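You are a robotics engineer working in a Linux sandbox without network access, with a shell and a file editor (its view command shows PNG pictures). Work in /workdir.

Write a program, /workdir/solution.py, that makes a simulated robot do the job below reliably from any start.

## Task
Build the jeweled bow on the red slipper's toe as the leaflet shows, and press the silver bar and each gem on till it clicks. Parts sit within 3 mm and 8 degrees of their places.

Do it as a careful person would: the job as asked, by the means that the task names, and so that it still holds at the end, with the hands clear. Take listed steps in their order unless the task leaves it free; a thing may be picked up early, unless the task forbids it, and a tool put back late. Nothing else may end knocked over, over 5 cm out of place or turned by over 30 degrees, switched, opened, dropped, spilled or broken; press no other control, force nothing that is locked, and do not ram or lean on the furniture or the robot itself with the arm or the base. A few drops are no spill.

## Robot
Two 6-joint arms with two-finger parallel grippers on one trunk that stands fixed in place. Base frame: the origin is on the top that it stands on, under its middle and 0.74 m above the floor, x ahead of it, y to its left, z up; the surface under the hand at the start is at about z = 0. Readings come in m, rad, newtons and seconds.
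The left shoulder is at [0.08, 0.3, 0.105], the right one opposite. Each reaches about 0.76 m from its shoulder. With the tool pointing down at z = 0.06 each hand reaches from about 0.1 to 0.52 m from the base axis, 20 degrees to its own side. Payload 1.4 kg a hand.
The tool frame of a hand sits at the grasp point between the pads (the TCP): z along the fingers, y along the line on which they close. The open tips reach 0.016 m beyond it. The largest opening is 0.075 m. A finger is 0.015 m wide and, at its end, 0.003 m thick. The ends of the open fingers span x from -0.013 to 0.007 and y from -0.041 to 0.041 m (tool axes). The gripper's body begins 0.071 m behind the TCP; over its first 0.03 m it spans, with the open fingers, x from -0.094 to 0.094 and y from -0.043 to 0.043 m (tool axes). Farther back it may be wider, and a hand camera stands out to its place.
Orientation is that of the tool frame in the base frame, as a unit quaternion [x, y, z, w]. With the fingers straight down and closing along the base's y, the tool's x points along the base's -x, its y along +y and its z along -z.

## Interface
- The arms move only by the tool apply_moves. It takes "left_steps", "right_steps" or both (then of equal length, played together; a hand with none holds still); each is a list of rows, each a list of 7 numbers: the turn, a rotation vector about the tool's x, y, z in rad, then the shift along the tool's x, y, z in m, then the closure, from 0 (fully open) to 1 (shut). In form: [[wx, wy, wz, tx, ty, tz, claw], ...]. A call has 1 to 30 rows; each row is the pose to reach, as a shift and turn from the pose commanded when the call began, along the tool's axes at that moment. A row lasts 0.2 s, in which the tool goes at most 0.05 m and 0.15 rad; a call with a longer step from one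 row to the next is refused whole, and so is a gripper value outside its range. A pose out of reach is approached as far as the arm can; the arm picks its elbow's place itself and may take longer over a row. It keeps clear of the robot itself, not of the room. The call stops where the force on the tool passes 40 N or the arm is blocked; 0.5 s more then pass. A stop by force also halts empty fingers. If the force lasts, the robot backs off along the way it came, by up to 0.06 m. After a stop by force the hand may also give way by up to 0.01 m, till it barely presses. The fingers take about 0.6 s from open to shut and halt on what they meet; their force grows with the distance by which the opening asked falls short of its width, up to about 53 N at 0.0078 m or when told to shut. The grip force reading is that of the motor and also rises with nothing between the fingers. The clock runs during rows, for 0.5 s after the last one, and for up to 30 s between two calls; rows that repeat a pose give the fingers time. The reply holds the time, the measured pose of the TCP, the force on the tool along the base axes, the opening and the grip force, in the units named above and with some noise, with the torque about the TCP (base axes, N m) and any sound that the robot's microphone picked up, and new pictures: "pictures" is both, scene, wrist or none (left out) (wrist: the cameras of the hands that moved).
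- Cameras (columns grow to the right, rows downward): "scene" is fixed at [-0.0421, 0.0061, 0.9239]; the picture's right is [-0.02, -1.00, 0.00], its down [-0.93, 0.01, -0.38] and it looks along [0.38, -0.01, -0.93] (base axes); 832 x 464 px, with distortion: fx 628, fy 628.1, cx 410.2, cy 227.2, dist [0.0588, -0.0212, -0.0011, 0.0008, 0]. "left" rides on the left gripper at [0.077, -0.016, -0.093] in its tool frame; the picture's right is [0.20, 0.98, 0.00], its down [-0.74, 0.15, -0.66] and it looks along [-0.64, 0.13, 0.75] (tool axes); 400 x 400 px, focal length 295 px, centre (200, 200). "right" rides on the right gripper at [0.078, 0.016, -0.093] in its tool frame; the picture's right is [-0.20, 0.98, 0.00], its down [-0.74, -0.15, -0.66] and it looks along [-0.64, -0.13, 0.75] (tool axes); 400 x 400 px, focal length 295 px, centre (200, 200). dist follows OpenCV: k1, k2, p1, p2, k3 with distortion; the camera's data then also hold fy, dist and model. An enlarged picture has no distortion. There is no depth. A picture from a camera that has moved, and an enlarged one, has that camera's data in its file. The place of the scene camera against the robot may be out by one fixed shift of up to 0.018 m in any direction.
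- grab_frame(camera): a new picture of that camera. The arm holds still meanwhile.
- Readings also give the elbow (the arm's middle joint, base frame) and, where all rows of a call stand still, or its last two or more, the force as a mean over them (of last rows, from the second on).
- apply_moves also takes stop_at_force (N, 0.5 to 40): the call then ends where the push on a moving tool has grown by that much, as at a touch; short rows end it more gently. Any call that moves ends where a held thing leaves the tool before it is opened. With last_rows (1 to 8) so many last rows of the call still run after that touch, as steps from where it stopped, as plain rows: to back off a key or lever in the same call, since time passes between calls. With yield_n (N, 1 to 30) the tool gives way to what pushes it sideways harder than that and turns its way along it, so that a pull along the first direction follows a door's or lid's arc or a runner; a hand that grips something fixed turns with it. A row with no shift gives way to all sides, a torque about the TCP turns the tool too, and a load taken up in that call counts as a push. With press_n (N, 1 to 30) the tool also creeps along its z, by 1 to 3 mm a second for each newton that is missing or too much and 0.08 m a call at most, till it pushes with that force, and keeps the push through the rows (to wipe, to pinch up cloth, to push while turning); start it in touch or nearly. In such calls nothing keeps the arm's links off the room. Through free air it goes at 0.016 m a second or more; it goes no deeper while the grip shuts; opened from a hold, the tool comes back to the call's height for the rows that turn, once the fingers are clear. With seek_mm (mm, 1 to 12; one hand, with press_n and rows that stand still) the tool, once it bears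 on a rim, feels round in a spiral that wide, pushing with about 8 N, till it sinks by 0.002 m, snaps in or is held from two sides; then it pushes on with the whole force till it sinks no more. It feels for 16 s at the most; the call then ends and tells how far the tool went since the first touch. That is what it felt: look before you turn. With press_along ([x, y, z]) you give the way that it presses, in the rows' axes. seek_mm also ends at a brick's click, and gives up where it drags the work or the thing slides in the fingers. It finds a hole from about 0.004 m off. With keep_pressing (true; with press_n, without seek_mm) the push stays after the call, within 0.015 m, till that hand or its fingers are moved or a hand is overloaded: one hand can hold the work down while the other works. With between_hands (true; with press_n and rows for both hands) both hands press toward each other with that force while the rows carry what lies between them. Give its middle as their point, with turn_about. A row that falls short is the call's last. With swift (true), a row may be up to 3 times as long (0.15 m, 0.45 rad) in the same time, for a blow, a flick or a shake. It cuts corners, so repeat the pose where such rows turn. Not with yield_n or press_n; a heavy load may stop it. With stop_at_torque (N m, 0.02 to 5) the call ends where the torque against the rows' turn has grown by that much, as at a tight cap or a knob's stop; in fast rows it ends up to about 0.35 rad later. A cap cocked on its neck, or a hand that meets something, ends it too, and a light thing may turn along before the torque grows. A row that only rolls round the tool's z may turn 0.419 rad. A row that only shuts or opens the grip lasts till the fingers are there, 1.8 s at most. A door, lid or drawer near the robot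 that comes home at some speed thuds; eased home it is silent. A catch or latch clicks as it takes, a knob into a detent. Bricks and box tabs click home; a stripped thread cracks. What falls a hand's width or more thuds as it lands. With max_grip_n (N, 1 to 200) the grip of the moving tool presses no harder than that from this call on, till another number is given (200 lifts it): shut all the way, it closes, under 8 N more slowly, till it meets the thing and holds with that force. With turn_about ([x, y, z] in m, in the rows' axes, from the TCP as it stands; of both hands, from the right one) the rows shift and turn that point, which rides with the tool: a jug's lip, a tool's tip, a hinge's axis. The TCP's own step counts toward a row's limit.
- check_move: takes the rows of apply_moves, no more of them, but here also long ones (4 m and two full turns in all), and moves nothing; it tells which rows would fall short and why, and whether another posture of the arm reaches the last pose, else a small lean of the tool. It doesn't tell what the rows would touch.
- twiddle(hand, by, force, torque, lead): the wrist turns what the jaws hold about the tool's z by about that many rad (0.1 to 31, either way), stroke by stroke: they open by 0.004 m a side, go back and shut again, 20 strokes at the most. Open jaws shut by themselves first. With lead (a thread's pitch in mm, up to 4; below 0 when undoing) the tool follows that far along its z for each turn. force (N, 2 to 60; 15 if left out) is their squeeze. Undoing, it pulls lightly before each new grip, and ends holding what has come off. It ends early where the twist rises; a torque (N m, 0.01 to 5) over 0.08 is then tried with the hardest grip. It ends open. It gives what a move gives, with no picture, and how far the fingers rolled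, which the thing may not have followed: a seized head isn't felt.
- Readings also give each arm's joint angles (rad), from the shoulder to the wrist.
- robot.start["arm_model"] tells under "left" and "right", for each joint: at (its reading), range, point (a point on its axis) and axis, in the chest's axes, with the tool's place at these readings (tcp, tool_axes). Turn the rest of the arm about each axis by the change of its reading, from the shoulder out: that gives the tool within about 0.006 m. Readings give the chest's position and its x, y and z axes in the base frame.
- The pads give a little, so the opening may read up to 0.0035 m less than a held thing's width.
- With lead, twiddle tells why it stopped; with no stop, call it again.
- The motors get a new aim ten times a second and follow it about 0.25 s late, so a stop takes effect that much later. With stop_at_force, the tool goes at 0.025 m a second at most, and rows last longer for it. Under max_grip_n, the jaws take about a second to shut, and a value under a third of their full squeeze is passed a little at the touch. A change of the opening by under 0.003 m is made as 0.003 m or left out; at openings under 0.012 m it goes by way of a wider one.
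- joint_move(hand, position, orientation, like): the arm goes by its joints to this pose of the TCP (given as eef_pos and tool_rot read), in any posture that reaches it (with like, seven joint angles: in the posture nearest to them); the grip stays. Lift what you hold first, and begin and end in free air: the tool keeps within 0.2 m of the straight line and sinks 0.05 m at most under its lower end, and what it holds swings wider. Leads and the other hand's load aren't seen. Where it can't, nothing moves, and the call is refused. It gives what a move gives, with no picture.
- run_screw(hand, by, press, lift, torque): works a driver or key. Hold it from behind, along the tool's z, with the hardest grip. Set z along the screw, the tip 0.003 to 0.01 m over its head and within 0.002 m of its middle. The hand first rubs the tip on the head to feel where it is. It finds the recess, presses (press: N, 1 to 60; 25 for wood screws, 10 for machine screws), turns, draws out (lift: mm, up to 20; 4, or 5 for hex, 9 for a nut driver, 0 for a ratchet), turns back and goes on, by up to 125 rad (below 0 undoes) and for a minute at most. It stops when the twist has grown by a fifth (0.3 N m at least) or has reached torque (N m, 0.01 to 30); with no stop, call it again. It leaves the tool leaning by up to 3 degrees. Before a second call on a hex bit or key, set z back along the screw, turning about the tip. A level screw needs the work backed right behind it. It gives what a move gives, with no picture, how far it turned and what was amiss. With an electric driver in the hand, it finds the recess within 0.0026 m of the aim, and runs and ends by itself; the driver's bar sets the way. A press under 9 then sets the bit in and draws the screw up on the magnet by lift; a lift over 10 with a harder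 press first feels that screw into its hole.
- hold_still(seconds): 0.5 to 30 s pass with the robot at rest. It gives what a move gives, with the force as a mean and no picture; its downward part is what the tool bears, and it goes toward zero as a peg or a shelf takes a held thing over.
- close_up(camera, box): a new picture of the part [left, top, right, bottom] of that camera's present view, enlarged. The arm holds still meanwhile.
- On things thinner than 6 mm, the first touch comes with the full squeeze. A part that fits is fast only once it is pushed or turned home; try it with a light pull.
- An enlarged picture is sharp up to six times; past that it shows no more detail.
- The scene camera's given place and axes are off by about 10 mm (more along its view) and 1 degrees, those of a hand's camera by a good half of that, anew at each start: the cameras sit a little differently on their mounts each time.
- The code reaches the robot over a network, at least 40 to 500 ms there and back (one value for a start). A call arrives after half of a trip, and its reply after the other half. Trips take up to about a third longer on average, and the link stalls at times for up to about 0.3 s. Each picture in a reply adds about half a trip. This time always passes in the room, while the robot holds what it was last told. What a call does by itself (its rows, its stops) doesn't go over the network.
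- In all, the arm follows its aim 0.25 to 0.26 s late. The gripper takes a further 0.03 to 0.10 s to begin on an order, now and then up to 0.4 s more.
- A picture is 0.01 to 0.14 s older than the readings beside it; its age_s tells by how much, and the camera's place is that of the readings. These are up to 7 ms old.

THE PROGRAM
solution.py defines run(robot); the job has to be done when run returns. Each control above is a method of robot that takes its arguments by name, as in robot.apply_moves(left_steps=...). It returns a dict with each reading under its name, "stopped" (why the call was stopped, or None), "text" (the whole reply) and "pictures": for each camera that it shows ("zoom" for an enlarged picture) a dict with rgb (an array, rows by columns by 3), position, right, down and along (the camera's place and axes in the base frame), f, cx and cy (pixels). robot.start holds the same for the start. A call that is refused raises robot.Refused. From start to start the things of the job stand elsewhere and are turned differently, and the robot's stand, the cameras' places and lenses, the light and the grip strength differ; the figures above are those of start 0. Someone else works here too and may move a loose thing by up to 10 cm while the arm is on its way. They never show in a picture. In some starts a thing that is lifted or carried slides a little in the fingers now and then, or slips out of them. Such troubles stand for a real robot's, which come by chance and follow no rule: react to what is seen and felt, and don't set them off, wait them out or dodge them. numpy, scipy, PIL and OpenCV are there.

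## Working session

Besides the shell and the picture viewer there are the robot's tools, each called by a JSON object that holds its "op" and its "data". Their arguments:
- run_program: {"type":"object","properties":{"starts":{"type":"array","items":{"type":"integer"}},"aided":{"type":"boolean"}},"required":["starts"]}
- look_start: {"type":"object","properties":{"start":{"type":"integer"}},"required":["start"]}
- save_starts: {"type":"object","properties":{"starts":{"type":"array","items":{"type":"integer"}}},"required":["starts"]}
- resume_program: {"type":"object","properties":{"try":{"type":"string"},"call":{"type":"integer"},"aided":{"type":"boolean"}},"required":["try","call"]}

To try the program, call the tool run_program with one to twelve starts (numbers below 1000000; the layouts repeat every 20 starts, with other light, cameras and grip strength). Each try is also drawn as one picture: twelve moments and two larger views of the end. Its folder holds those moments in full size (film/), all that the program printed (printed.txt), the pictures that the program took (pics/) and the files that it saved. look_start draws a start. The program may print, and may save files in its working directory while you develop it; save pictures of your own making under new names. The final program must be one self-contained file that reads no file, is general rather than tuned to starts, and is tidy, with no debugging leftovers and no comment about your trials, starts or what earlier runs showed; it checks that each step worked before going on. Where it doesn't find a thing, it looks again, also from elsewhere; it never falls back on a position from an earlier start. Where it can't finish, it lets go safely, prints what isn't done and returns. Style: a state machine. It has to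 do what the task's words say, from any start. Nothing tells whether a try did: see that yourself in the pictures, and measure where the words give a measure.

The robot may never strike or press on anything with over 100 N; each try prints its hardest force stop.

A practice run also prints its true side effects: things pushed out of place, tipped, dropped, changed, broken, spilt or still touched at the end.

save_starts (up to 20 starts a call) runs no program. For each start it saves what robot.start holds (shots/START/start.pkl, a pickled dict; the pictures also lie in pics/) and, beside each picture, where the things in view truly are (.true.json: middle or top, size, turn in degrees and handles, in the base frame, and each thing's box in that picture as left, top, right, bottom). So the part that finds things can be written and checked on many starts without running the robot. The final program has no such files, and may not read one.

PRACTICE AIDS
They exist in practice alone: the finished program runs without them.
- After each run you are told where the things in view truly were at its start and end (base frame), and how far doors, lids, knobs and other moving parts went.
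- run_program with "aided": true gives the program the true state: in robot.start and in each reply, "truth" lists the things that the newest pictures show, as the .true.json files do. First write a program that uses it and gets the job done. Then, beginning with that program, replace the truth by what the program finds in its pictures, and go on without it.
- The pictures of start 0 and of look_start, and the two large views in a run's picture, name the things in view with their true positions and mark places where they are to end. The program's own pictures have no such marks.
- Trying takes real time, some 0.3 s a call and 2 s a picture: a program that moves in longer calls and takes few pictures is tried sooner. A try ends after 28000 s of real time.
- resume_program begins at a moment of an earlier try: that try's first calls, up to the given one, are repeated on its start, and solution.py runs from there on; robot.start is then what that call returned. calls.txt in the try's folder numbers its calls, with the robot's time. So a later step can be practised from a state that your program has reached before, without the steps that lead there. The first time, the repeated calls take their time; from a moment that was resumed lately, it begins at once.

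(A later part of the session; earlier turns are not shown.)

```bash
cd /workdir && cat src/f_world.py src/g_arm.py
```

```text
# ---------------------------------------------------------------- what is where

class Trouble(Exception):
    """A step did not work as it should."""


class Kind:
    """A sort of part: its shape and colour, in how many turns it fits its seat, how far it goes
    down once it has met its pins or socket, and whether it clicks there."""

    def __init__(self, name, shape, paint, turns, depth, clicks=False):
        self.name, self.shape, self.paint = name, shape, paint
        self.turns, self.depth, self.clicks = turns, depth * MM, clicks
        self.gem = name.endswith("gem")


RIBBON = Kind("ribbon", ribbon_shape(), "blue", 1, 22)
LARGE_BOW = Kind("large bow", bow_shape(13, 60, 29, 7, "red"), "red", 2, 17)
SMALL_BOW = Kind("small bow", bow_shape(12, 50, 20, 6, "gold"), "gold", 2, 10)
BAR = Kind("silver bar", bar_shape(), "silver", 2, 4, clicks=True)
RED_GEM = Kind("red gem", square_gem_shape(), "red", 4, 2.5, clicks=True)
GREEN_GEM = Kind("green gem", round_gem_shape(7, "green"), "green", 24, 2.5, clicks=True)
BLUE_GEM = Kind("blue gem", round_gem_shape(6.5, "blue"), "blue", 24, 2.5, clicks=True)

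# The leaflet's steps: the part, and its seat across and above the plate (gems: the bar) in mm.
STEPS = [(RIBBON, 0, 0), (LARGE_BOW, 0, 5), (SMALL_BOW, 0, 12), (BAR, 0, 18), (RED_GEM, 0, 5.5),
         (GREEN_GEM, 19.4, 5.5), (GREEN_GEM, -19.4, 5.5), (BLUE_GEM, 37.2, 5.5), (BLUE_GEM, -37.2, 5.5)]


class Thing:
    """A part. T is its pose in the board's frame, or None while it is held or lost; `sure` tells
    whether that pose was measured from near by."""

    def __init__(self, kind, T=None):
        self.kind, self.shape, self.T = kind, kind.shape, T
        self.sure = self.seated = False

    def middle(self):
        return carry(self.T, self.shape.middle)


class World:
    """Everything but the robot, in the board's frame: x toward the heel, z up from the table.
    It begins with the kit as its holders lay it out."""

    def __init__(self):
        self.base = None
        self.plate = flat(-0.062, 0, 0.062)
        self.leaflet = flat(0.15, 0)
        self.things = [Thing(RIBBON, flat(-0.045, 0.125, 0.02)), Thing(LARGE_BOW, flat(0.065, 0.19, 0.02)),
                       Thing(SMALL_BOW, flat(0.075, -0.19, 0.02)), Thing(BAR, flat(-0.05, 0.22, 0.02, np.pi / 2))]

    def fixed(self):
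        return [(BOARD, np.eye(4)), (TABLE, np.eye(4))]

    def stack(self, without=()):
        return [(SLIPPER, self.plate)] + [(t.shape, t.T) for t in self.things if t.seated and t not in without]

    def loose(self, without=()):
        return [(t.shape, t.T) for t in self.things if t.T is not None and not t.seated and t not in without]

    def scene(self, without=()):
        return self.fixed() + self.stack(without) + self.loose(without) + [(LEAFLET, self.leaflet)]

    def move_stack(self, plate):
        for thing in self.things:
            if thing.seated:
                thing.T = plate @ inv(self.plate) @ thing.T
        self.plate = plate

    def seat(self, step_number):
        kind, across, above = STEPS[step_number]
        under = self.plate
        if kind.gem:
            under = next(t.T for t in self.things if t.kind is BAR)
            under = under @ flat(0, 0, 0, np.pi * (under[0, 0] < 0))
        return under @ flat(0, across * MM, above * MM)

    def clearance(self, X, radius, without=()):
        """How near the balls at X (any number of sets of them) come to anything."""
        scene = self.scene(without) + [(LEAFLET, self.leaflet @ flat(0, y)) for y in (-0.13, 0.13)]
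        gaps = np.min([shape.distance(carry(inv(T), X.reshape(-1, 3))) for shape, T in scene], 0)
        return (gaps.reshape(X.shape[:-1]) - radius).min(-1)

    def floor(self, X):
        """The height of the table, board or pad under these points."""
        eye = np.array([0, 0, 50.0])
        rays = np.atleast_2d(X) * [1, 1, 0] - eye
        return 50 * (1 - cast([(shape, shifted(T, -eye)) for shape, T in self.fixed()], rays)[0])

# ---------------------------------------------------------------- one arm

def edge_points(shape, spacing):
    """Points along a shape's edges."""
    points = [np.linspace(a, b, int(np.linalg.norm(b - a) / spacing) + 2) for a, b in shape.ends]
    points = np.vstack(points)
    return points[np.unique(np.round(points / (0.7 * spacing)), axis=0, return_index=True)[1]]


def finger_points():
    """Points that fill the outline of the finger on the side of +y."""
    cuts = np.array([(16, -5.6, 5.4, 0, 2.8), (2.3, -17.7, 5.5, 0, 5.2), (-11.2, -29.4, 5.5, 0.8, 7.6),
                     (-45, -59.7, 7.2, 2.8, 20), (-53, -94, 9, 2.8, 25)])
    points = []
    for z in (16, 13, 10, 6, 1, -5, -12, -22, -34, -45, -53):
        a, b, inner, outer = (np.interp(-z, -cuts[:, 0], c) for c in cuts.T[1:])
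        points.append(grid(np.linspace(a, b, 4 if z > 8 else 6), [inner, outer], [z]))
    return np.vstack(points) * MM


FINGER_POINTS = finger_points()
FINGER_MARGIN = np.interp(FINGER_POINTS[:, 2], [-0.02, 0.004], [0.003, 0])
PALM_POINTS = grid(np.linspace(-92, 8, 6), np.linspace(-40, 40, 4), [-60, -95]) * MM
OPENING = 0.075
TIP = 0.016

# What makes the true tool differ from the readings: the stand (6), the joints' zeros (6), their
# sag under the hand's weight (6) and their play (6), the tool's seat (6), and a rest (6) that
# holds only near one posture.
ERROR_MEAN = np.r_[np.zeros(12), 0, 0.02, 0.02, 0.2, 0.05, 0, np.array([2.7, 0.6, 0.2, 0.5, 1, 1.1]) * MM,
                   np.zeros(12)]
ERROR_SIZE = np.r_[0.015, 0.015, 0.025, 0.018, 0.018, 0.006, [0.025] * 6, 1e-6, 0.04, 0.04, 0.1, 0.1, 0.05,
                   np.array([1.2, 0.6, 0.6, 0.8, 1, 1]) * MM, [0.006] * 3, [0.0015] * 3,
                   [0.002] * 3, [0.0005] * 3]
DEAD_BAND = np.array([6, 12, 14, 12, 8, 10]) * MM


class Arm:
    """Moves one hand by true poses in the board's frame; it learns its own errors from its camera."""

    def __init__(self, robot, side, world):
        self.robot, self.side, self.world = robot, side, world
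        self.chain = Chain(robot.start, side)
        self.errors, self.doubt = ERROR_MEAN.copy(), np.diag(ERROR_SIZE ** 2)
        self.slack, self.trim = np.zeros(6), np.zeros(6)
        self.read(robot.start)
        self.aim, self.opening = self.reading, OPENING
        self.posture = self.q
        self.mount = inv(self.reading) @ View(robot.start["pictures"][side]).pose
        self.white = np.ones(3)
        self.held, self.grip = None, None
        self.other = None

    # ----- readings and the true pose

    def read(self, reply):
        get = lambda key: reply[f"{self.side}_{key}"]
        self.reading = frame(Rotation.from_quat(get("tool_rot")).as_matrix(), get("eef_pos"))
        self.q = self.chain.inverse(self.reading)
        self.width, self.force = get("width"), np.array(get("wrist_force"))

    def stand(self):
        about = frame(None, self.chain.base)
        return self.world.base @ about @ step(self.errors[:6]) @ inv(about)

    def foot(self):
        return carry(self.stand(), self.chain.base)

    def sag(self, q):
        return -self.chain.jacobian(q, carry(self.chain.forward(q), [-0.04, 0, -0.13]))[5]

    def bend(self, q):
        e = self.errors
        return e[6:12] + e[12:18] * self.sag(q) - e[18:24] * self.slack

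    def seat(self):
        return step(self.errors[24:30] + self.errors[30:])

    def pose(self, q=None):
        q = self.q if q is None else q
        return self.stand() @ self.chain.forward(q + self.bend(q)) @ self.seat()

    def camera(self):
        return self.pose() @ self.mount

    def joints(self, T):
        """The readings at which the tool truly is at T; for a stack of poses, roughly."""
        true = self.chain.inverse(inv(self.stand()) @ T @ inv(self.seat()))
        q = true - self.bend(self.q)
        return true - self.bend(q) if q.ndim == 1 and np.isfinite(q).all() else q

    def room(self, q):
        """How far the nearest joint is from its stop; negative out of reach."""
        room = np.minimum(q - self.chain.range[:, 0], self.chain.range[:, 1] - q)
        room[..., 2] -= 0.3
        return np.nan_to_num(room.min(-1), nan=-1.0)

    def sensitivity(self):
        """How the errors move the camera, in its own axes."""
        flange = self.chain.forward(self.q) @ self.mount
        J = np.kron(np.eye(2), flange[:3, :3].T) @ self.chain.jacobian(self.q, flange[:3, 3])
        tool = adjoint(inv(self.mount))
        stand = adjoint(inv(flange) @ frame(None, self.chain.base))
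        return np.hstack([stand, J, J * self.sag(self.q), -J * self.slack, tool, tool])

    def forget(self):
        """Lets the part of the errors fade that holds only near the last posture."""
        keep = np.r_[np.ones(30), np.full(6, np.exp(-np.abs(self.q - self.posture).sum() / 0.8 - 0.05))]
        self.errors *= keep
        self.doubt = self.doubt * np.outer(keep, keep) + np.diag((1 - keep ** 2) * ERROR_SIZE ** 2)
        self.posture = self.q

    def learn(self, camera, information):
        """Takes in a measured pose of the camera."""
        H = self.sensitivity()
        floor = np.diag(np.r_[[0.001] * 3, [0.0002] * 3] ** 2)
        S = H @ self.doubt @ H.T + floor
        gain = self.doubt @ H.T @ np.linalg.solve(np.eye(6) + information @ S, information)
        for _ in range(2):
            before = self.errors if _ == 0 else before
            self.errors = before + gain @ (unstep(inv(self.camera()) @ camera) + H @ (self.errors - before))
        self.doubt = self.doubt - gain @ H @ self.doubt
        self.doubt = (self.doubt + self.doubt.T) / 2

    # ----- the arm's own bulk

    def balls(self, q, T, opening):
        """Balls that fill the hand at T, what it holds, the wrist and the forearm."""
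        finger = FINGER_POINTS + [0, opening / 2, 0]
        lens = carry(self.mount, [0, 0, -0.012])
        groups = [(finger, FINGER_MARGIN), (finger * [1, -1, 1], FINGER_MARGIN), (PALM_POINTS, 0.006), ([lens], 0.022),
                  (np.linspace(lens, [-0.02, 0, -0.125], 5), 0.01), ([[-0.044, 0, -0.13]], 0.04)]
        if self.held:
            groups.append((carry(self.grip, edge_points(self.held.shape, 0.006)), 0))
        groups = [(carry(T, X), r) for X, r in groups]
        axis, point = self.chain.axes(q)
        wrist = carry(self.chain.forward(q), self.chain.wrist)
        links = np.vstack([wrist + 0.06 * axis[4], np.linspace(point[3], point[2], 6)])
        groups.append((carry(T @ inv(self.chain.forward(q)), links), 0.042))
        return np.vstack([X for X, _ in groups]), np.concatenate([np.broadcast_to(r, len(X)) for X, r in groups])

    def trunk(self, q):
        """Balls that fill the foot and the upper arm."""
        point = self.chain.axes(q)[1]
        return carry(self.stand(), np.vstack([np.linspace(self.chain.base * [1, 1, 0], point[1], 4),
                                              np.linspace(point[1], point[2], 8)]))

    def clearance(self, path, opening=None, without=()):
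        """How near the arm comes to anything in each of these postures."""
        opening = self.width if opening is None else opening
        sets = [self.balls(q, self.pose(q), opening) for q in path]
        X, radius = np.array([s[0] for s in sets]), sets[0][1]
        gaps = self.world.clearance(X, radius, without)
        other, size = self.other.balls(self.other.q, self.other.pose(), self.other.width)
        post = carry(self.world.base, np.linspace([0, 0, 0], [-0.06, 0, 0.4], 8))
        fixed = np.vstack([other[::7], other[-15:], self.other.trunk(self.other.q), post])
        for k, q in enumerate(path):
            own = np.linalg.norm(X[k, :-6, None] - self.trunk(q), axis=2).min(1) - radius[:-6] - 0.033
            near = np.linalg.norm(X[k, :, None] - fixed, axis=2).min(1) - radius - 0.06
            gaps[k] = min(gaps[k], own.min(), near.min())
        return gaps

    # ----- moving

    def play(self, path, opening=None, **options):
        """Sends postures as rows. Returns the last reply."""
        self.opening = self.opening if opening is None else opening
        claw = float(np.clip(1 - self.opening / OPENING, 0, 1))
        for first in range(0, len(path), 30):
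            some, before = path[first:first + 30], self.q
            poses = [self.chain.forward(q) for q in some]
            rows = [[*map(float, unstep(inv(self.aim) @ T)), claw] for T in poses]
            wanted = {k: v for k, v in options.items() if k != "pictures" or first + 30 >= len(path)}
            reply = self.robot.apply_moves(**{f"{self.side}_steps": rows}, **wanted)
            self.read(reply)
            lost = reply["stopped"] or "press_n" in options or apart(self.reading, poses[-1])[0] > 0.03
            self.aim = self.reading if lost else poses[-1]
            for q, band in [(q, DEAD_BAND) for q in some if not lost] + [(self.q, 0)]:
                moved = np.clip(before, q - band, q + band) - before
                self.slack = np.clip(self.slack + moved * (np.abs(moved) > 0.0015) / 0.002, -1, 1)
                before = before + moved
            if reply["stopped"]:
                break
        return reply

    def sweep(self, corners, pace=1.0):
        """Rows through these postures, easing in and out at each."""
        path = []
        for a, b in zip(corners, corners[1:]):
            poses = [self.chain.forward(q) for q in np.linspace(a, b, 4)]
            length, turn = np.sum([apart(A, B) for A, B in zip(poses, poses[1:])], 0)
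            rows = int(max(length / 0.028, turn / 0.085, np.abs(b - a).max() / 0.085) / pace) + 2
            path += [a + (b - a) * (1 - np.cos(np.pi * k / rows)) / 2 for k in range(1, rows + 1)]
        return path

    def aimed(self):
        return self.chain.inverse(self.aim)

    def raised(self, T, height):
        """A posture above T, leaning outward as far as the wrist needs."""
        T = shifted(T, UP * max(height - T[2, 3], 0))
        across = np.cross(unit((T[:3, 3] - self.foot()) * [1, 1, 0]), UP)
        q = self.joints(np.array([frame(rot(across * a) @ T[:3, :3], T[:3, 3]) for a in np.arange(0, 1, 0.08)]))
        good = np.flatnonzero(self.room(q) > 0.03)
        return [q[good[0]]] if len(good) else []

    def route(self, goal, opening):
        """Postures on a way to the goal that keeps clear of everything."""
        start, ends = self.q, (self.pose(), self.pose(goal))
        need = min(0.014, 0.8 * self.clearance([start, goal], opening).min())
        ways = [[]]
        for height in (0.09, 0.125, 0.16):
            up, over = (self.raised(T, height) for T in ends)
            inward = [shifted(T, (self.foot() - T[:3, 3]) * [0.25, 0.25, 0]) for T in ends]
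            back, near = (self.raised(T, height) for T in inward)
            ways += [up, over, up + over, back + over, up + near, back + near, up + back + near + over]
        best = None
        for way in ways:
            corners = [start] + way + [goal]
            gap = 1.0
            for a, b in zip(corners, corners[1:]):
                steps = int(max(apart(self.chain.forward(a), self.chain.forward(b))[0] / 0.02,
                                np.abs(b - a).max() / 0.15)) + 3
                gap = min(gap, self.clearance(np.linspace(a, b, steps), opening).min())
                if best and gap < best[0]:
                    break
            if best is None or gap > best[0]:
                best = gap, corners
            if gap >= need:
                break
        if best[0] < min(need, 0.003):
            raise Trouble(f"the {self.side} arm has no free way")
        return best[1]

    def travel(self, T, opening=None, **options):
        goal = self.joints(T)
        if self.room(goal) < 0:
            raise Trouble(f"the {self.side} arm cannot reach there")
        corners = self.route(goal, max(self.width, opening or 0))
        self.trim = np.zeros(6)
        reply = self.play(self.sweep([self.aimed()] + corners[1:]) + [goal], opening, **options)
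        if reply["stopped"]:
            raise Trouble(f"the {self.side} arm was stopped on its way")
        return reply

    def line(self, T, pace=0.008, hold=1, opening=None, **options):
        """Straight to T, at `pace` metres a row."""
        A, B = self.aim, self.chain.forward(self.joints(T) + self.trim)
        length, turn = apart(A, B)
        rows = int(max(length / pace, turn / 0.08)) + 1
        path = self.chain.inverse(np.array([between(A, B, min(k / rows, 1)) for k in range(1, rows + hold + 1)]))
        if not np.isfinite(path).all():
            raise Trouble(f"the {self.side} arm cannot reach there")
        return self.play(list(path), opening, **options)

    def settle(self, T, lift=0.008, **options):
        """Comes down on T with every joint moving as it did the time before, so that friction
        leaves the same error each time, and trims that error out of the next."""
        q = self.joints(T)
        back = self.joints(shifted(T, UP * lift)) - q
        back = np.where(np.abs(back) > 0.02, back, np.where(back < -0.004, -0.02, 0.02))
        path = [q + self.trim + back * share for share in (1, 1, 0.66, 0.33, 0, 0)]
        reply = self.play(self.sweep([self.aimed(), path[0]])[:-1] + path, **options)
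        if reply["stopped"]:
            raise Trouble(f"the {self.side} hand met something")
        miss = q - self.q
        self.trim = self.trim + miss * np.where(np.abs(miss) > 0.006, 0.9, 0.5)
        return reply

    # ----- seeing

    def view_of(self, picture):
        view = View(picture)
        view.set_white(self.white)
        return view

    def hand(self):
        """The hand and what it holds, in the camera's frame."""
        parts = hand_parts(self.width) + ([(self.held.shape, self.grip)] if self.held else [])
        return [(shape, inv(self.mount) @ T) for shape, T in parts]

    def around(self, without=()):
        """All that the camera should see, in its frame."""
        T = inv(self.camera())
        return [(shape, T @ P) for shape, P in self.world.scene(without)] + self.hand()

    def close_up(self, view, X, margin=1.25):
        """An enlarged picture of these points of the camera's frame."""
        uv = np.clip(view.project(X), 0, view.size)
        side = int(np.clip(margin * np.ptp(uv, axis=0).max(), 67, view.size.min()))
        corner = np.clip((uv.min(0) + uv.max(0) - side) / 2, 0, view.size - side).astype(int)
        box = [int(v) for v in (*corner, *(corner + side))]
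        return self.view_of(self.robot.close_up(camera=self.side, box=box)["pictures"]["zoom"])

    def find_fingers(self):
        """Measures where the camera truly sits, from the fingers at two openings."""
        prior = spread(0.6, 6)
        for k, opening in enumerate((OPENING, 0.025)):
            picture = self.play([self.aimed()] * 4, opening, pictures="wrist")["pictures"][self.side]
            view = View(picture)
            if k == 0:
                self.mount = inv(self.reading) @ view.pose
            fit = measure([view], inv(self.mount), prior, hand_parts(self.width))
            if fit.share < 0.5:
                raise Trouble(f"the {self.side} camera does not show its fingers")
            self.mount = inv(fit.T)
            prior = np.linalg.cholesky(np.linalg.inv(np.linalg.inv(prior @ prior.T) + fit.information / 2))

    def look(self, reply=None, without=()):
        """Takes a picture and corrects the arm's errors by the board's and slipper's outlines."""
        reply = reply or self.robot.grab_frame(camera=self.side)
        view = self.view_of(reply["pictures"][self.side])
        self.forget()
        camera, H = self.camera(), self.sensitivity()
        prior = adjoint(camera) @ np.linalg.cholesky(H @ self.doubt @ H.T)
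        T, world = inv(camera), self.world
        balance(view, T, world.scene() + [(shape, camera @ P) for shape, P in self.hand()])
        self.white = view.white
        rough = measure([view], T, 1.3 * prior, world.scene(without), self.hand())
        others = [(shape, rough.T @ P) for shape, P in world.scene(without)[2:]] + self.hand()
        fit = measure([view], rough.T, 1.3 * prior, world.fixed(), others, wide=False)
        view.located = fit.share > 0.55 and fit.points >= 30
        if view.located:
            back = adjoint(inv(fit.T))
            self.learn(inv(fit.T), back.T @ fit.information @ back)
        return view
```

```bash
cd /workdir && cat src/h_see.py src/i_plan.py; cat dev/hook.py dev/exp4.py
```

```text
# ---------------------------------------------------------------- measuring the parts

COMPASS = np.array([(np.cos(a), np.sin(a)) for a in np.arange(0, 360, 10) * DEG])


def coloured(view, paint, blur=1.0):
    """The pixels in which the paint's colour prevails."""
    r, g, b = np.moveaxis(view.features(blur)[..., :3], 2, 0)
    return {"red": r - np.maximum(g, b) > 0.33, "green": g - np.maximum(r, b) > 0.14,
            "blue": b - np.maximum(r, g) > 0.12, "gold": (g - b > 0.27) & (r - g < 0.22)}[paint]


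def cover(view, scene, grow):
    """The pixels that these things, in the camera's frame, cover when grown by some metres."""
    mask = np.zeros(view.rgb.shape[:2], np.uint8)
    for shape, T in scene:
        for corners in shape.corners:
            C = carry(T, corners)
            pairs = (C[:, None] + np.linspace(0, 1, 9)[:, None, None, None] * (C - C[:, None])).reshape(-1, 3)
            C = C if C[:, 2].min() > 0.02 else pairs[pairs[:, 2] > 0.02]
            if len(C):
                uv = view.project(C)[:, None] + COMPASS[::4] * (view.f * grow / C[:, 2, None, None])
                hull = cv2.convexHull(np.clip(uv, -2e4, 2e4).reshape(-1, 2).astype(np.int32))
                cv2.fillConvexPoly(mask, hull, 1)
    return mask > 0


def strangers(view, T, world, paint, without=(), grow=0.003):
    """The pixels of a colour that no known thing explains; the board's frame is at T."""
    known = [(t.shape, t.T) for t in world.things
             if t.kind.paint == paint and t.T is not None and t not in without]
    known += [(SLIPPER, world.plate)] * (paint in ("red", "gold"))
    drawings = [(LEAFLET, T @ world.leaflet @ flat(0.014, y, 0.02)) for y in (-0.2, 0, 0.2)]
    return (coloured(view, paint) & ~cover(view, [(shape, T @ P) for shape, P in known], grow)
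            & ~cover(view, drawings, 0))


def patches(mask):
    count, labels = cv2.connectedComponents(cv2.morphologyEx(mask.astype(np.uint8), cv2.MORPH_OPEN,
                                                             np.ones((2, 2), np.uint8)))
    found = np.argwhere(labels)
    order = labels[tuple(found.T)]
    return [found[order == k, ::-1].astype(float) for k in range(1, count)]


def spot_gems(view, T, world, kind, without=()):
    """Where gems of a kind that are not known yet seem to lie, the likeliest first."""
    ground = [(shape, T @ P) for shape, P in world.fixed()]
    found = []
    for uv in patches(strangers(view, T, world, kind.paint, without)):
        ray = view.rays(uv.mean(0))
        depth = cast(ground, ray[None])[0][0]
        down = -(ray @ T[:3, 2])
        if np.isfinite(depth) and down > 0.05:
            depth -= 0.006 / down
            X = carry(inv(T), ray * depth)
            size = len(uv) * (depth / view.f) ** 2 / (kind.shape.high[0] * 0.026)
            if 0.25 < size < 3 and abs(X[0]) < 0.32 and abs(X[1]) < 0.5:
                found.append((abs(np.log(size)), X))
    return [X for _, X in sorted(found, key=lambda item: item[0])]


def gem_outline(view, T, world, gem):
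    """How far the gem's patch reaches in each direction of the picture, or None."""
    X = carry(T, gem.middle())
    mask = strangers(view, T, world, gem.kind.paint, [gem], grow=0.001)
    area = (view.f / X[2]) ** 2 * gem.shape.high[0] * 0.026
    found = [uv for uv in patches(mask) if 0.5 < len(uv) / area < 1.9 and view.holds(uv, 2).all()]
    if found:
        uv = min(found, key=lambda uv: np.linalg.norm(uv.mean(0) - view.project(X)))
        return (uv @ COMPASS.T).max(0)


def gem_turns(kind):
    """Ways in which a gem may be turned, and how unlikely each is to last."""
    spins = np.arange(0, 90, 10) if kind is RED_GEM else np.array([0, 15])
    angles = np.vstack([grid(np.linspace(0, 360, int(44 * np.sin(t * DEG)) + 1, endpoint=False), [t],
                             spins if t % 180 else np.arange(0, 90, 3)) for t in np.arange(0, 181, 7.5)])
    unlikely = np.where(angles[:, 1] % 90 == 0, 0, 0.012) + 0.004 * (angles[:, 1] > 0)
    return Rotation.from_euler("ZYZ", angles, degrees=True).as_matrix(), unlikely


def gem_pose(gem, sights):
    """The pose that fits the gem's outlines, (view, board's frame in it, outline) each, and how
    far off they still are in mm."""
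    turns, cost = gem_turns(gem.kind)
    middle, corners = gem.middle(), gem.shape.points - gem.shape.middle
    free = np.c_[COMPASS, np.ones(len(COMPASS))]
    for _ in range(2):
        misses = []
        for view, T, reach in sights:
            uv = view.project(carry(T, middle + corners @ turns.transpose(0, 2, 1)))
            misses.append((reach - (uv @ COMPASS.T).max(1)) * carry(T, middle)[2] / view.f / MM)
        shifts = np.array(misses) @ np.linalg.pinv(free).T
        rest = np.mean(np.log1p(((np.array(misses) - shifts @ free.T) / 0.35) ** 2), (0, 2)) * 0.35 ** 2
        best = np.argmin(rest + cost)
        rows, pulls = [0.15 * UP], [0.0]
        for (view, T, _), shift in zip(sights, shifts[:, best]):
            X = carry(T, middle)
            rows += list(np.c_[np.eye(2), -X[:2] / X[2]] @ T[:3, :3])
            pulls += list(shift[:2] * MM)
        middle = middle + np.linalg.lstsq(np.array(rows), np.array(pulls), rcond=None)[0]
    return frame(turns[best], middle - turns[best] @ gem.shape.middle), np.sqrt(rest[best])


def rest_on_floor(world, gem):
    """Sets a gem that lies flat on one of its faces exactly on the floor; tells whether it does."""
    X = carry(gem.T, gem.shape.points)
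    floor = world.floor(X[X[:, 2] < X[:, 2].min() + 0.0012])
    gap = X[:, 2].min() - floor.max()
    level = abs(wrap(tilt_of(gem.T), np.pi / 2)) < 2 * DEG and abs(gap) < 0.0022
    if level or gap < 0:
        gem.T = shifted(gem.T, -UP * gap)
    return level


def about(point, turn, shift, axes=np.eye(4)):
    """A prior whose turns are about `point` and whose directions are those of `axes`, both given
    in the frame of the thing."""
    return adjoint(frame(axes[:3, :3], point)) @ spread(turn, shift)


def see_thing(arm, view, thing, turn, shift):
    """Measures a thing that lies about where it is thought to; the errors allowed are along the
    board's axes. Returns the fit, in the board's frame."""
    camera = arm.camera()
    T = inv(camera) @ thing.T
    near = arm.close_up(view, carry(T, thing.shape.points), 1.9 if thing.kind.gem else 1.15)
    prior = about(thing.shape.middle, turn, shift, inv(thing.T))
    fit = measure([near], T, prior, [(thing.shape, np.eye(4))], arm.around([thing]))
    fit.T = camera @ fit.T
    return fit


def see_held(arm, views, turn=(1.5, 4, 1.5), shift=(1.5, 0.4, 1.0)):
    """Measures how the held thing sits in the hand; the errors allowed are along the tool's axes."""
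    thing, T = arm.held, inv(arm.mount) @ arm.grip
    prior = about(carry(inv(arm.grip), [0, 0, TIP - 0.003]), turn, shift, inv(arm.grip))
    if thing.kind.turns > 4:
        prior = np.c_[prior, [0, 0, 8 * DEG, 0, 0, 0]]
    fit = measure(views, T, prior, [(thing.shape, np.eye(4))], arm.around()[:-1])
    fit.T = arm.mount @ fit.T
    return fit


def see_stack(arm, views, turn=1.0, shift=1.2):
    """Measures where the slipper stands by its pins and by what is on them."""
    world, camera = arm.world, arm.camera()
    parts = [(shape, inv(world.plate) @ T) for shape, T in world.stack()]
    others = [(shape, inv(camera) @ T) for shape, T in world.fixed() + world.loose()] + arm.hand()
    level = about(carry(inv(world.plate), world.plate[:3, 3]), (0.1, 0.1, turn), (shift, shift, 0.4))
    start = flat(*world.plate[:2, 3], 0.062, yaw_of(world.plate))
    fit = measure(views, inv(camera) @ start, level, parts, others)
    if fit.share > 0.5 and fit.points > 25:
        world.move_stack(camera @ fit.T)
        return True
    return False

# ---------------------------------------------------------------- choosing grasps and places

DOWN = np.diag([-1.0, 1.0, -1.0])
HOVER = 0.03


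def pointing(yaw, lean=0.0, swing=0.0):
    """The tool turned from straight down; a lean above 0 lowers the side without the camera."""
    return rot(UP * yaw) @ DOWN @ rot([0, lean, 0]) @ rot([swing, 0, 0])


class Grasp:
    """The tool's pose in a thing's frame, the thing's width there, the gap to each open finger,
    how much is against this grasp, and whether the thing can be seated with it."""

    def __init__(self, R, tip, width, gap, cost, seats):
        self.T = frame(R, np.array(tip) * MM - R[:, 2] * TIP)
        self.width, self.opening, self.cost, self.seats = width * MM, (width + 2 * gap) * MM, cost, seats


def grasps(kind):
    found = []

    def from_above(x, yaws, width, low, leans, cost=0.0):
        for yaw, lean, gap in grid(yaws, leans, [5, 3]):
            tip = (x, 0, low + 5.5 * np.sin(abs(lean) * DEG))
            against = cost + (lean / 12) ** 2 + (gap < 5)
            found.append(Grasp(pointing(yaw * DEG, lean * DEG), tip, width, gap, against, True))

    if kind is RIBBON:
        from_above(5, [0], 34, 0.8, [0, -10, 10, -20])
        from_above(-5.5, [90, -90], 35, 0.8, [0, -10, 10, -20, 20], cost=4)
    elif not kind.gem:
        width = {LARGE_BOW: 26, SMALL_BOW: 24, BAR: 20}[kind]
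        from_above(0, [90, -90], width, 0.8, [0, -10, 10, -20, 20])
    else:
        yaws = np.arange(0, 360, 90) if kind is RED_GEM else np.arange(15, 360, 30)
        width = 2 * kind.shape.high[0] / MM * (1 if kind is RED_GEM else 0.966)
        from_above(0, yaws, width, 3.3, [0, -10, 10, -20, 20, -30, 30])
        for yaw, lean, deep, height in grid(yaws, np.arange(40, 321, 10), [3.5, 2.2], [5, 7.5]):
            R = pointing(yaw * DEG, lean * DEG)
            against = 0.5 * (deep < 3) + (height > 5)
            found.append(Grasp(R, UP * height + R[:, 2] * deep, width, 4, against, False))
        for yaw, turn in grid(np.arange(0, 360, 15), [90, -90]):
            R = rot(UP * yaw * DEG) @ rot([turn * DEG, 0, 0])
            found.append(Grasp(R, UP * 6.25 + R[:, 2] * 3.5, 12.5, 3, 2, False))
    return found


def hand_gaps(arm, poses, openings, without):
    """How near the hand alone comes to anything at each pose."""
    finger = np.broadcast_to(FINGER_POINTS, (len(poses),) + FINGER_POINTS.shape).copy()
    finger[..., 1] += np.reshape(openings, (-1, 1)) / 2
    body = np.vstack([PALM_POINTS, carry(arm.mount, [0, 0, -0.012])])
    X = np.concatenate([finger, finger * [1, -1, 1], np.broadcast_to(body, (len(poses),) + body.shape)], 1)
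    radius = np.r_[FINGER_MARGIN, FINGER_MARGIN, [0.008] * len(PALM_POINTS), 0.025]
    return arm.world.clearance(X @ poses[:, :3, :3].transpose(0, 2, 1) + poses[:, None, :3, 3], radius, without)


def lifted(poses, height):
    poses = poses.copy()
    poses[..., 2, 3] += height
    return poses


def strain(arm, poses, rise):
    """What it costs the arm to be at these poses and above them; inf if it cannot."""
    room = np.minimum(arm.room(arm.joints(poses)), arm.room(arm.joints(lifted(poses, rise))))
    return np.where(room > 0.035, 12 * np.maximum(0.16 - room, 0), np.inf)


def reachable(arm, T, opening, rise, without):
    """Whether the whole arm is free at T and on the way up from there."""
    path = [arm.joints(lifted(T, h)) for h in (0, rise / 2, rise)]
    return min(arm.room(q) for q in path) > 0.02 and arm.clearance(path, opening, without).min() > -0.0003


def picks(arm, thing):
    """The grasps by which the arm can take the thing where it lies, with their costs."""
    options = [g for g in grasps(thing.kind) if (thing.T @ g.T)[2, 2] < -np.cos(47 * DEG)]
    if not options:
        return []
    poses = thing.T @ np.array([g.T for g in options])
    cost = strain(arm, poses, HOVER) + [g.cost for g in options] + 4 * poses[:, 2, 1] ** 2
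    keep = np.flatnonzero(np.isfinite(cost))
    if not len(keep):
        return []
    poses, openings = poses[keep], [options[k].opening for k in keep]
    low, high = (hand_gaps(arm, lifted(poses, h), openings, [thing]) for h in (0, 0.004))
    cost = cost[keep] + np.maximum(0.004 - high, 0) / 0.001
    return [(c, options[k]) for c, k, a, b in zip(cost, keep, low, high) if a > 0.0004 and b > 0.001]


def seatings(arm, kind, grasp, seat, thing):
    """The cost of seating a thing so grasped, and the turn in which it is best seated."""
    turns = np.array([flat(0, 0, 0, a) for a in np.arange(kind.turns) * 2 * np.pi / kind.turns])
    poses = seat @ turns @ grasp.T
    cost = strain(arm, poses, kind.depth + 0.015) + 6 * poses[:, 1, 1] ** 2 * (kind.turns > 4)
    for k in np.argsort(cost)[:6]:
        if np.isfinite(cost[k]) and reachable(arm, poses[k], grasp.width + 0.004, kind.depth + 0.015, [thing]):
            return cost[k], turns[k]
    return np.inf, None


class Plan:
    """Which arm takes a thing how, and the turn in which it is seated or else the pose in which it
    is set down for another grasp."""

    def __init__(self, cost, arm, grasp, turn=None, rest=None):
        self.cost, self.arm, self.grasp, self.turn, self.rest = cost, arm, grasp, turn, rest


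def free_spots(world, thing):
    """Level places with room around them on the pad, board or table."""
    size = 0.017 if thing.kind.gem else np.abs(thing.shape.points[:, :2]).max() * 0.8
    spots = grid(np.arange(-0.17, 0.11, 0.02), np.arange(-0.375, 0.3, 0.02), [0])
    spots[:, 2] = world.floor(spots)
    rim = spots[:, None] + np.c_[COMPASS[::3], np.zeros(12)] * size
    level = np.ptp(np.c_[world.floor(rim.reshape(-1, 3)).reshape(rim.shape[:2]), spots[:, 2]], axis=1) < 0.001
    others = world.stack() + world.loose([thing]) + [(HOLDERS, np.eye(4))]
    room = np.min([shape.distance(carry(inv(T), spots + UP * 0.008)) for shape, T in others], 0)
    return spots[level & (room > size + 0.025)], room[level & (room > size + 0.025)]


def work_left(kind, tilt):
    """What it is likely to cost to go on with a thing that is let go at this tilt."""
    if not kind.gem:
        return np.where(tilt < 3 * DEG, 0, np.inf)
    return np.interp(tilt / DEG, [0, 5, 20, 32, 40, 68, 80, 95, 115, 150, 180],
                     [0, 0, 2, 8, 40, 40, 21, 20, 26, 38, 40])


def plan_shift(world, arms, thing, options, finishers):
    """Plans to set the thing down where, and as upright as, it is easier to take for seating."""
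    spots, room = free_spots(world, thing)
    reach = np.array([np.linalg.norm((spots - arm.foot())[:, :2], axis=1) for arm in finishers])
    unhandy = (np.abs(reach - 0.29).min(0) / 0.07) ** 2 + 2 * (spots[:, 2] < 0.014) + 40 * np.maximum(0.09 - room, 0)
    turns = np.array([frame(pointing(*a)) for a in grid(np.arange(0, 360, 15), np.arange(-40, 36, 5)) * DEG])
    plans = []
    for arm in arms:
        if not options[arm]:
            continue
        far = np.linalg.norm((spots - arm.foot())[:, :2], axis=1)
        cost = unhandy + (np.maximum(far - 0.38, 0) / 0.03) ** 2 + (np.maximum(0.22 - far, 0) / 0.02) ** 2
        for k in np.argsort(cost)[[0, 2, 5]]:
            inward = unit((finishers[reach[:, k].argmin()].foot() - spots[k]) * [1, 1, 0])
            for price, grasp in options[arm]:
                poses = turns @ inv(grasp.T)
                total = work_left(thing.kind, np.arccos(np.clip(poses[:, 2, 2], -1, 1))) + price + cost[k]
                total += 1.5 * (np.hypot(*poses[:, :2, 2].T) - poses[:, :3, 2] @ inward) * (poses[:, 2, 2] < 0.7)
                X = (thing.shape.points - thing.shape.middle) @ poses[:, :3, :3].transpose(0, 2, 1)
                poses[:, :3, 3] = (spots[k] + np.outer(0.001 - X[..., 2].min(1), UP)
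                                   - poses[:, :3, :3] @ thing.shape.middle)
                total += strain(arm, poses @ grasp.T, HOVER) + 3 * (1 + turns[:, 2, 2])
                plans += [Plan(total[i], arm, grasp, rest=poses[i]) for i in np.argsort(total)[:24]
                          if np.isfinite(total[i])]
    plans.sort(key=lambda plan: plan.cost)
    for first in range(0, len(plans), 200):
        some = plans[first:first + 200]
        poses = np.array([plan.rest @ plan.grasp.T for plan in some])
        for plan, T, gap in zip(some, poses, hand_gaps(arms[0], poses, [p.grasp.opening for p in some], [thing])):
            arm, grasp = plan.arm, plan.grasp
            if (gap > 0.0005 and reachable(arm, T, grasp.opening, HOVER, [thing])
                    and reachable(arm, thing.T @ grasp.T, grasp.opening, HOVER, [thing])):
                return plan
    raise Trouble(f"no hand can take the {thing.kind.name} where it lies")


def plan_move(world, arms, thing, seat):
    """Plans to take the thing and seat it, or else to shift it."""
    kind, best = thing.kind, None
    options = {arm: sorted(picks(arm, thing), key=lambda item: item[0]) for arm in arms}
    for arm in arms:
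        for cost, grasp in options[arm]:
            if grasp.seats and cost < (best.cost if best else 9):
                more, turn = seatings(arm, kind, grasp, seat, thing)
                if (cost + more < (best.cost if best else 9)
                        and reachable(arm, thing.T @ grasp.T, grasp.opening, HOVER, [thing])):
                    best = Plan(cost + more, arm, grasp, turn)
    if best:
        return best
    plain = [g for g in grasps(kind) if g.seats and g.cost < 5][::2][:14]
    finishers = [arm for arm in arms if any(np.isfinite(seatings(arm, kind, g, seat, thing)[0]) for g in plain)]
    if not finishers:
        raise Trouble(f"no hand reaches the seat of the {kind.name}")
    return plan_shift(world, arms, thing, options, finishers)


def vantage(arm, X, distance, unlike=None, thing=None):
    """A pose from which the hand's camera sees the point X ahead of its fingers, as steeply as it
    can; from another side than the direction `unlike`. Returns it with its cost, or None."""
    angles = grid(np.arange(0, 360, 20), np.arange(-50, 31, 10), [-20, 0, 20]) * DEG
    R = np.array([pointing(*a) for a in angles])
    ray = arm.mount[:3, :3] @ unit([0, -0.33, 1])
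    poses = np.array([frame(r, X - r @ (arm.mount[:3, 3] + ray * distance)) for r in R])
    sight, q = R @ ray, arm.joints(poses)
    cost = (strain(arm, poses, 0) + (np.arccos(-sight[:, 2]) / 0.5) ** 2 + (angles[:, 2] != 0)
            + 0.5 * np.nan_to_num(np.abs(q - arm.q).sum(1)))
    if unlike is not None:
        cost += 25 * np.maximum(0.85 - np.arccos(np.clip(sight @ unlike, -1, 1)), 0)
    halo = np.vstack([np.zeros(3), np.c_[COMPASS[::4], np.zeros(9)] * 0.013])
    for k in np.argsort(cost)[:150]:
        if not np.isfinite(cost[k]):
            break
        if thing:
            T = inv(poses[k] @ arm.mount)
            depth, paint = cast([(shape, T @ P) for shape, P in arm.world.scene([thing])],
                                unit(carry(T, X) + halo))
            if depth[0] < distance - 0.004 or (paint == PAINT[thing.kind.paint]).any() or \
                    (paint == PAINT["other"]).any():
                continue
        if arm.clearance([q[k]], max(arm.width, 0.05))[0] > 0.014:
            return cost[k], poses[k]

# ---- dev hooks
import pickle, time, sys
from PIL import Image
np.set_printoptions(precision=2,suppress=True,linewidth=200)
LOG=[]; TRUTH={}; COUNT=[0]
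DOWN = frame(np.diag([-1., 1, -1]))
def pose(x,y,z,yaw=0,lean=0,roll=0):
    return flat(x,y,z,yaw*DEG)@DOWN@step([roll*DEG,lean*DEG,0,0,0,0])
def vec(T):
    x=unstep(T); return np.r_[x[3:]*1e3,x[:3]/DEG]
def save():
    pickle.dump(LOG,open('log.pkl','wb'))
def overlay(fit,tag):
    ims=[]
    for l in fit.outlines:
        im=cv2.resize(np.clip(l.view.rgb,0,255).astype(np.uint8),None,fx=1.5,fy=1.5,interpolation=cv2.INTER_CUBIC)
        for p,g in zip(l.edge-l.n*l.miss[:,None],l.good): cv2.circle(im,tuple(np.round((p+.5)*1.5-.5).astype(int)),1,(0,255,0) if g else (255,0,255),-1)
        ims.append(im)
    if ims:
        COUNT[0]+=1; Image.fromarray(np.hstack(ims)).save('o%03d_%s.jpg'%(COUNT[0],tag),quality=88)
    return COUNT[0]
_measure=measure
LAST=[None]
def measure(*a,**k):
    f=_measure(*a,**k); LAST[0]=f; return f
_learn=Arm.learn
def learn(self,camera,information):
    LOG.append(dict(kind='learn',side=self.side,q=self.q,slack=self.slack,camera=camera,information=information,mount=self.mount,base=self.world.base))
    _learn(self,camera,information)
Arm.learn=learn
_look=Arm.look
def look(self,*a,**k):
    before=self.pose(); v=_look(self,*a,**k); f=LAST[0]; after=self.pose()
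    print('   look o%03d %s %.2f %d'%(overlay(f,'look'),self.side,f.share,f.points),'moved',(after[:3,3]-before[:3,3])*1e3,rotvec(after[:3,:3]@before[:3,:3].T)/DEG,'' if v.located else 'NOT LOCATED')
    return v
Arm.look=look
def setup(robot):
    w=World(); view=View(robot.close_up(camera='scene',box=[0,0,832,464])['pictures']['zoom'])
    fit=find_board(view,w.fixed()[:2]+w.loose()); B=view.pose@fit.T
    w.base=inv(flat(B[0,3],B[1,3],0,yaw_of(B))); w.leaflet=find_leaflet(view,fit.T,w.fixed()+w.loose()).T
    L,R=Arm(robot,'left',w),Arm(robot,'right',w); L.other,R.other=R,L; L.white=R.white=view.white
    return w,L,R
def run(robot):
    w,L,R=setup(robot)
    tr=robot.start['truth']; b=np.array([t for t in tr if 'board' in t['name']][0]['centre'])*[1,1,0]
    gems=[t for t in tr if 'gem' in t['name']]
    for A in (L,R):
        foot=carry(A.stand(),A.chain.base); T=A.pose(); d=unit((T[:3,3]-foot)*[1,1,0])
        A.line(shifted(T,-d*.07+UP*.025),pace=.02)
        A.find_fingers(); print(A.side,'mount',vec(A.mount))
    def hover(A,p,h):
        foot=carry(A.stand(),A.chain.base); az=np.arctan2(*(p-foot)[1::-1])/DEG
        for lean in (0,10,20,30,40):
            T=pose(*p,az,-lean); T=T@flat(0,0,-h)
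            if A.room(A.joints(T))>.05 and A.clearance([A.joints(T)])[0]>.012: return T
    A=L
    for p in ([-.05,.08,.02],[-.05,-.1,.02],[0,.2,.02]):
        A.look(A.travel(hover(A,np.array(p),.13),.075,pictures='wrist'))
    bar=w.things[3]
    for yaw in (0,60,-60):
        T=pose(-.05,.22,.075,yaw)
        if A.room(A.joints(T))<.05: continue
        v=A.look(A.travel(T,pictures='wrist')); C=inv(A.camera())
        for y in (-.028,0,.028):
            z=A.close_up(v,carry(C@bar.T,grid([-.012,.012],[y-.018,y+.018],[.006])),1.1)
            LOG.append(dict(kind='bar',T=C@bar.T,rgb=z.rgb.astype(np.uint8),f=z.f,centre=z.centre,white=z.white,hand=A.width,mount=A.mount,C=C))
    for g in gems:
        p=np.array(g['centre'])-b
        for yaw in (0,50):
            T=hover(A,p,.05)
            if T is None: continue
            T=frame(None,p)@flat(0,0,0,yaw*DEG)@frame(None,-p)@T
            if A.room(A.joints(T))<.05 or A.clearance([A.joints(T)])[0]<.012: continue
            v=A.look(A.travel(T,pictures='wrist')); C=inv(A.camera())
            z=A.close_up(v,carry(C,p[None]))
            LOG.append(dict(kind='gem',g=g,p=p,rgb=z.rgb.astype(np.uint8),f=z.f,centre=z.centre,white=z.white,hand=A.width,mount=A.mount,C=C))
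    print(L.errors*1e3)
    save()
```

View /workdir/start0/pics/000_scene.png

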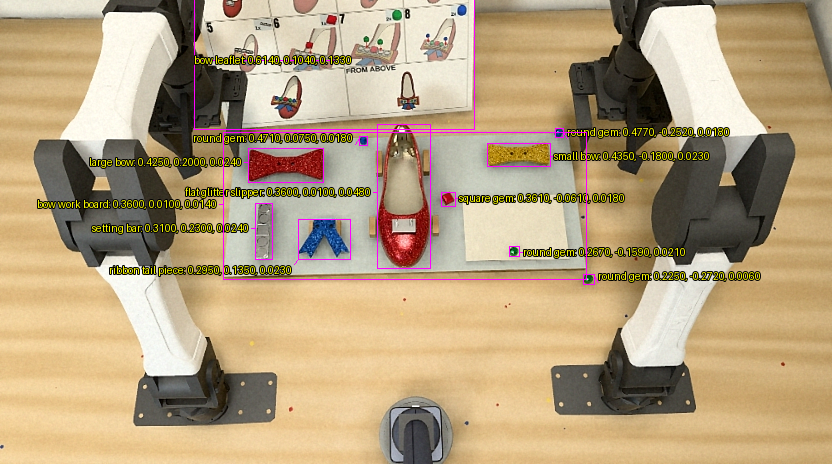

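```bash
cd /workdir && cat dev/lib.py dev/world0.py build.py mont.py; ls runs runs/009_start1 | head -80; cat shots/0/pics/*scene*.true.json | head -c 3000
```

```text
import glob,sys,json,pickle,os
for _f in sorted(glob.glob('/workdir/src/*.py')): exec(compile(open(_f).read(),_f,'exec'))
np.set_printoptions(precision=4,suppress=True,linewidth=200)
def load_start(s): return pickle.load(open(f'/workdir/shots/{s}/start.pkl','rb'))
from PIL import Image
def load_view(path):
    j=json.load(open(path.replace('.png','.json'))); j['rgb']=np.array(Image.open(path).convert('RGB')); return View(j)
def draw(view,lines=(),scale=2,extra=()):
    im=cv2.resize(np.clip(view.rgb,0,255).astype(np.uint8),None,fx=scale,fy=scale,interpolation=cv2.INTER_CUBIC)
    for l in lines:
        if l.view is not view: continue
        good=getattr(l,'good',np.ones(len(l.u),bool))
        u=l.u if not hasattr(l,'miss') else l.edge-l.n*l.miss[:,None]
        for p,g in zip(u,good): cv2.circle(im,tuple(np.round((p+.5)*scale-.5).astype(int)),1,(0,255,0) if g else (255,0,255),-1)
    for p in extra: cv2.circle(im,tuple(np.round((np.array(p)+.5)*scale-.5).astype(int)),2,(0,255,255),-1)
    return im
def sheet(ims,cols,out='v.png',labels=None):
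    H=max(i.shape[0] for i in ims); W=max(i.shape[1] for i in ims)
    M=np.zeros((H*((len(ims)+cols-1)//cols),W*cols,3),np.uint8)
    for k,i in enumerate(ims):
        i=np.ascontiguousarray(i)
        if labels: cv2.putText(i,str(labels[k]),(3,14),0,.5,(255,0,255),1)
        M[(k//cols)*H:(k//cols)*H+i.shape[0],(k%cols)*W:(k%cols)*W+i.shape[1]]=i
    Image.fromarray(M).save(out)
def wire(im,view,shape,T,scale=2,col=(0,255,255)):
    for X in shape.corners:
        h=ConvexHull(X); C=carry(T,X)
        if C[:,2].min()<0.01: continue
        uv=(view.project(C)+.5)*scale-.5; eye=inv(T)[:3,3]
        fr=h.equations[:,:3]@eye+h.equations[:,3]>0
        for i,o in enumerate(h.neighbors):
            for c,j in enumerate(o):
                if j>i and (fr[i] or fr[j]) and h.equations[i,:3]@h.equations[j,:3]<.9999:
                    a,b=uv[np.delete(h.simplices[i],c)]
                    cv2.line(im,tuple((a*16).astype(int)),tuple((b*16).astype(int)),col,1,cv2.LINE_AA,4)
    return im
exec(open('/workdir/dev/lib.py').read())
SH=dict(ribbon=ribbon_shape(),large=bow_shape(13,60,29,7,'red'),small=bow_shape(12,50,20,6,'gold'),bar=bar_shape())
HOME=dict(ribbon=flat(-.045,.125,.02),large=flat(.065,.19,.02),small=flat(.075,-.19,.02),bar=flat(-.05,.22,.02,np.pi/2))
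PLATE=flat(-.062,0,.062)
def world(): return [(BOARD,np.eye(4)),(SLIPPER,PLATE),(TABLE,np.eye(4))]+[(SH[k],HOME[k]) for k in SH]
BOARDS={s:[t for t in json.load(open(f'/workdir/shots/{s}/pics/000_scene.true.json'))['things'] if 'board' in t['name']][0]['centre'][:2] for s in range(20)}
def scene_view(s):
    p=dict(load_start(s)['pictures']['scene']); K=np.array([[p['f'],0,p['cx']-.5],[0,p['fy'],p['cy']-.5],[0,0,1]])
    p['rgb']=cv2.undistort(np.asarray(p['rgb']),K,np.array(p['dist'])); return View(p)
def truth(s): return json.load(open(f'/workdir/shots/{s}/pics/000_scene.true.json'))['things']
def logview(l):
    v=View(dict(rgb=l['rgb'],f=l['f'],cx=l['centre'][0]+.5,cy=l['centre'][1]+.5,right=[1,0,0],down=[0,1,0],along=[0,0,1],position=[0,0,0])); v.set_white(l['white']); return v
import sys,glob
files=sys.argv[1:] or sorted(glob.glob('src/*.py'))
txt=''.join(open(f).read() for f in files)
open('solution.py','w').write(txt.rstrip()+'\n')
compile(txt,'solution.py','exec')
import sys
from PIL import Image, ImageDraw
import os
def mont(files,cols,out='v.png',w=None,label=True):
    ims=[Image.open(f).convert('RGB') for f in files]
    if w: ims=[i.resize((w,int(i.height*w/i.width)),Image.LANCZOS) for i in ims]
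    W=max(i.width for i in ims); H=max(i.height for i in ims)
    M=Image.new('RGB',(W*cols,H*((len(ims)+cols-1)//cols)))
    for k,i in enumerate(ims):
        if label: ImageDraw.Draw(i).text((3,3),os.path.basename(files[k]),fill=(255,0,255))
        M.paste(i,((k%cols)*W,(k//cols)*H))
    M.save(out)
if __name__=='__main__':
    mont(sys.argv[4:],int(sys.argv[2]),sys.argv[1],int(sys.argv[3]) or None)
runs:
002_start1
003_start0
003_start2
004_start0
005_start0
005_start12
005_start6
005_start7
006_start0
006_start9
007_start12
008_start9
009_start1

runs/009_start1:
calls.txt
film
film.png
log.pkl
o001_look.jpg
o002_look.jpg
o003_look.jpg
o004_look.jpg
o005_look.jpg
o006_look.jpg
o007_look.jpg
o008_look.jpg
o009_look.jpg
o010_look.jpg
o011_look.jpg
o012_look.jpg
o013_look.jpg
o014_look.jpg
pics
printed.txt
solution.py
{"time_s": 0.0, "things": [{"name": "ribbon tail piece", "centre": [0.295, 0.135, 0.023], "size": [0.08, 0.064, 0.005], "yaw": -90.0, "tilt": 0, "foot_top_z": [0.02, 0.025], "box": [298, 219, 350, 259]}, {"name": "large bow", "centre": [0.425, 0.2, 0.024], "size": [0.12, 0.058, 0.007], "yaw": -90.0, "tilt": 0, "foot_top_z": [0.02, 0.027], "box": [248, 148, 323, 182]}, {"name": "small bow", "centre": [0.435, -0.18, 0.023], "size": [0.1, 0.04, 0.006], "yaw": -90.0, "tilt": 0, "foot_top_z": [0.02, 0.026], "box": [487, 143, 550, 166]}, {"name": "setting bar", "centre": [0.31, 0.23, 0.024], "size": [0.092, 0.02, 0.008], "yaw": 0.0, "tilt": 0, "foot_top_z": [0.02, 0.028], "box": [255, 203, 272, 259]}, {"name": "square gem", "centre": [0.361, -0.061, 0.018], "size": [0.016, 0.016, 0.012], "yaw": 27.0, "tilt": 0, "foot_top_z": [0.012, 0.025], "box": [441, 192, 455, 206]}, {"name": "round gem", "centre": [0.225, -0.272, 0.006], "size": [0.014, 0.014, 0.012], "yaw":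 -150.0, "tilt": 0, "foot_top_z": [0.0, 0.013], "box": [583, 274, 594, 284]}, {"name": "round gem", "centre": [0.267, -0.159, 0.021], "size": [0.014, 0.014, 0.012], "yaw": 159.0, "tilt": 0, "foot_top_z": [0.015, 0.028], "box": [509, 246, 519, 256]}, {"name": "round gem", "centre": [0.477, -0.252, 0.018], "size": [0.013, 0.013, 0.012], "yaw": -75.0, "tilt": 0, "foot_top_z": [0.012, 0.025], "box": [555, 128, 563, 137]}, {"name": "round gem", "centre": [0.471, 0.075, 0.018], "size": [0.013, 0.013, 0.012], "yaw": 159.0, "tilt": 0, "foot_top_z": [0.012, 0.025], "box": [359, 136, 367, 145]}, {"name": "bow leaflet", "centre": [0.614, 0.104, 0.133], "size": [0.42, 0.193, 0.265], "yaw": -86.0, "tilt": 0, "foot_top_z": [0.0, 0.265], "box": [194, -14, 474, 129]}, {"name": "flat glitter slipper", "centre": [0.36, 0.01, 0.048], "size": [0.082, 0.227, 0.072], "yaw": -90.0, "tilt": 0, "foot_top_z": [0.012, 0.084], "box": [377, 124, 430, 268]}, {"name": "bow work board", "centre": [0.36, 0.01, 0.014], "size": [0.56, 0.24, 0.028], "yaw": -90.0, "tilt": 0, "foot_top_z": [0.0, 0.028], "box": [223, 132, 586, 279]}]}
```

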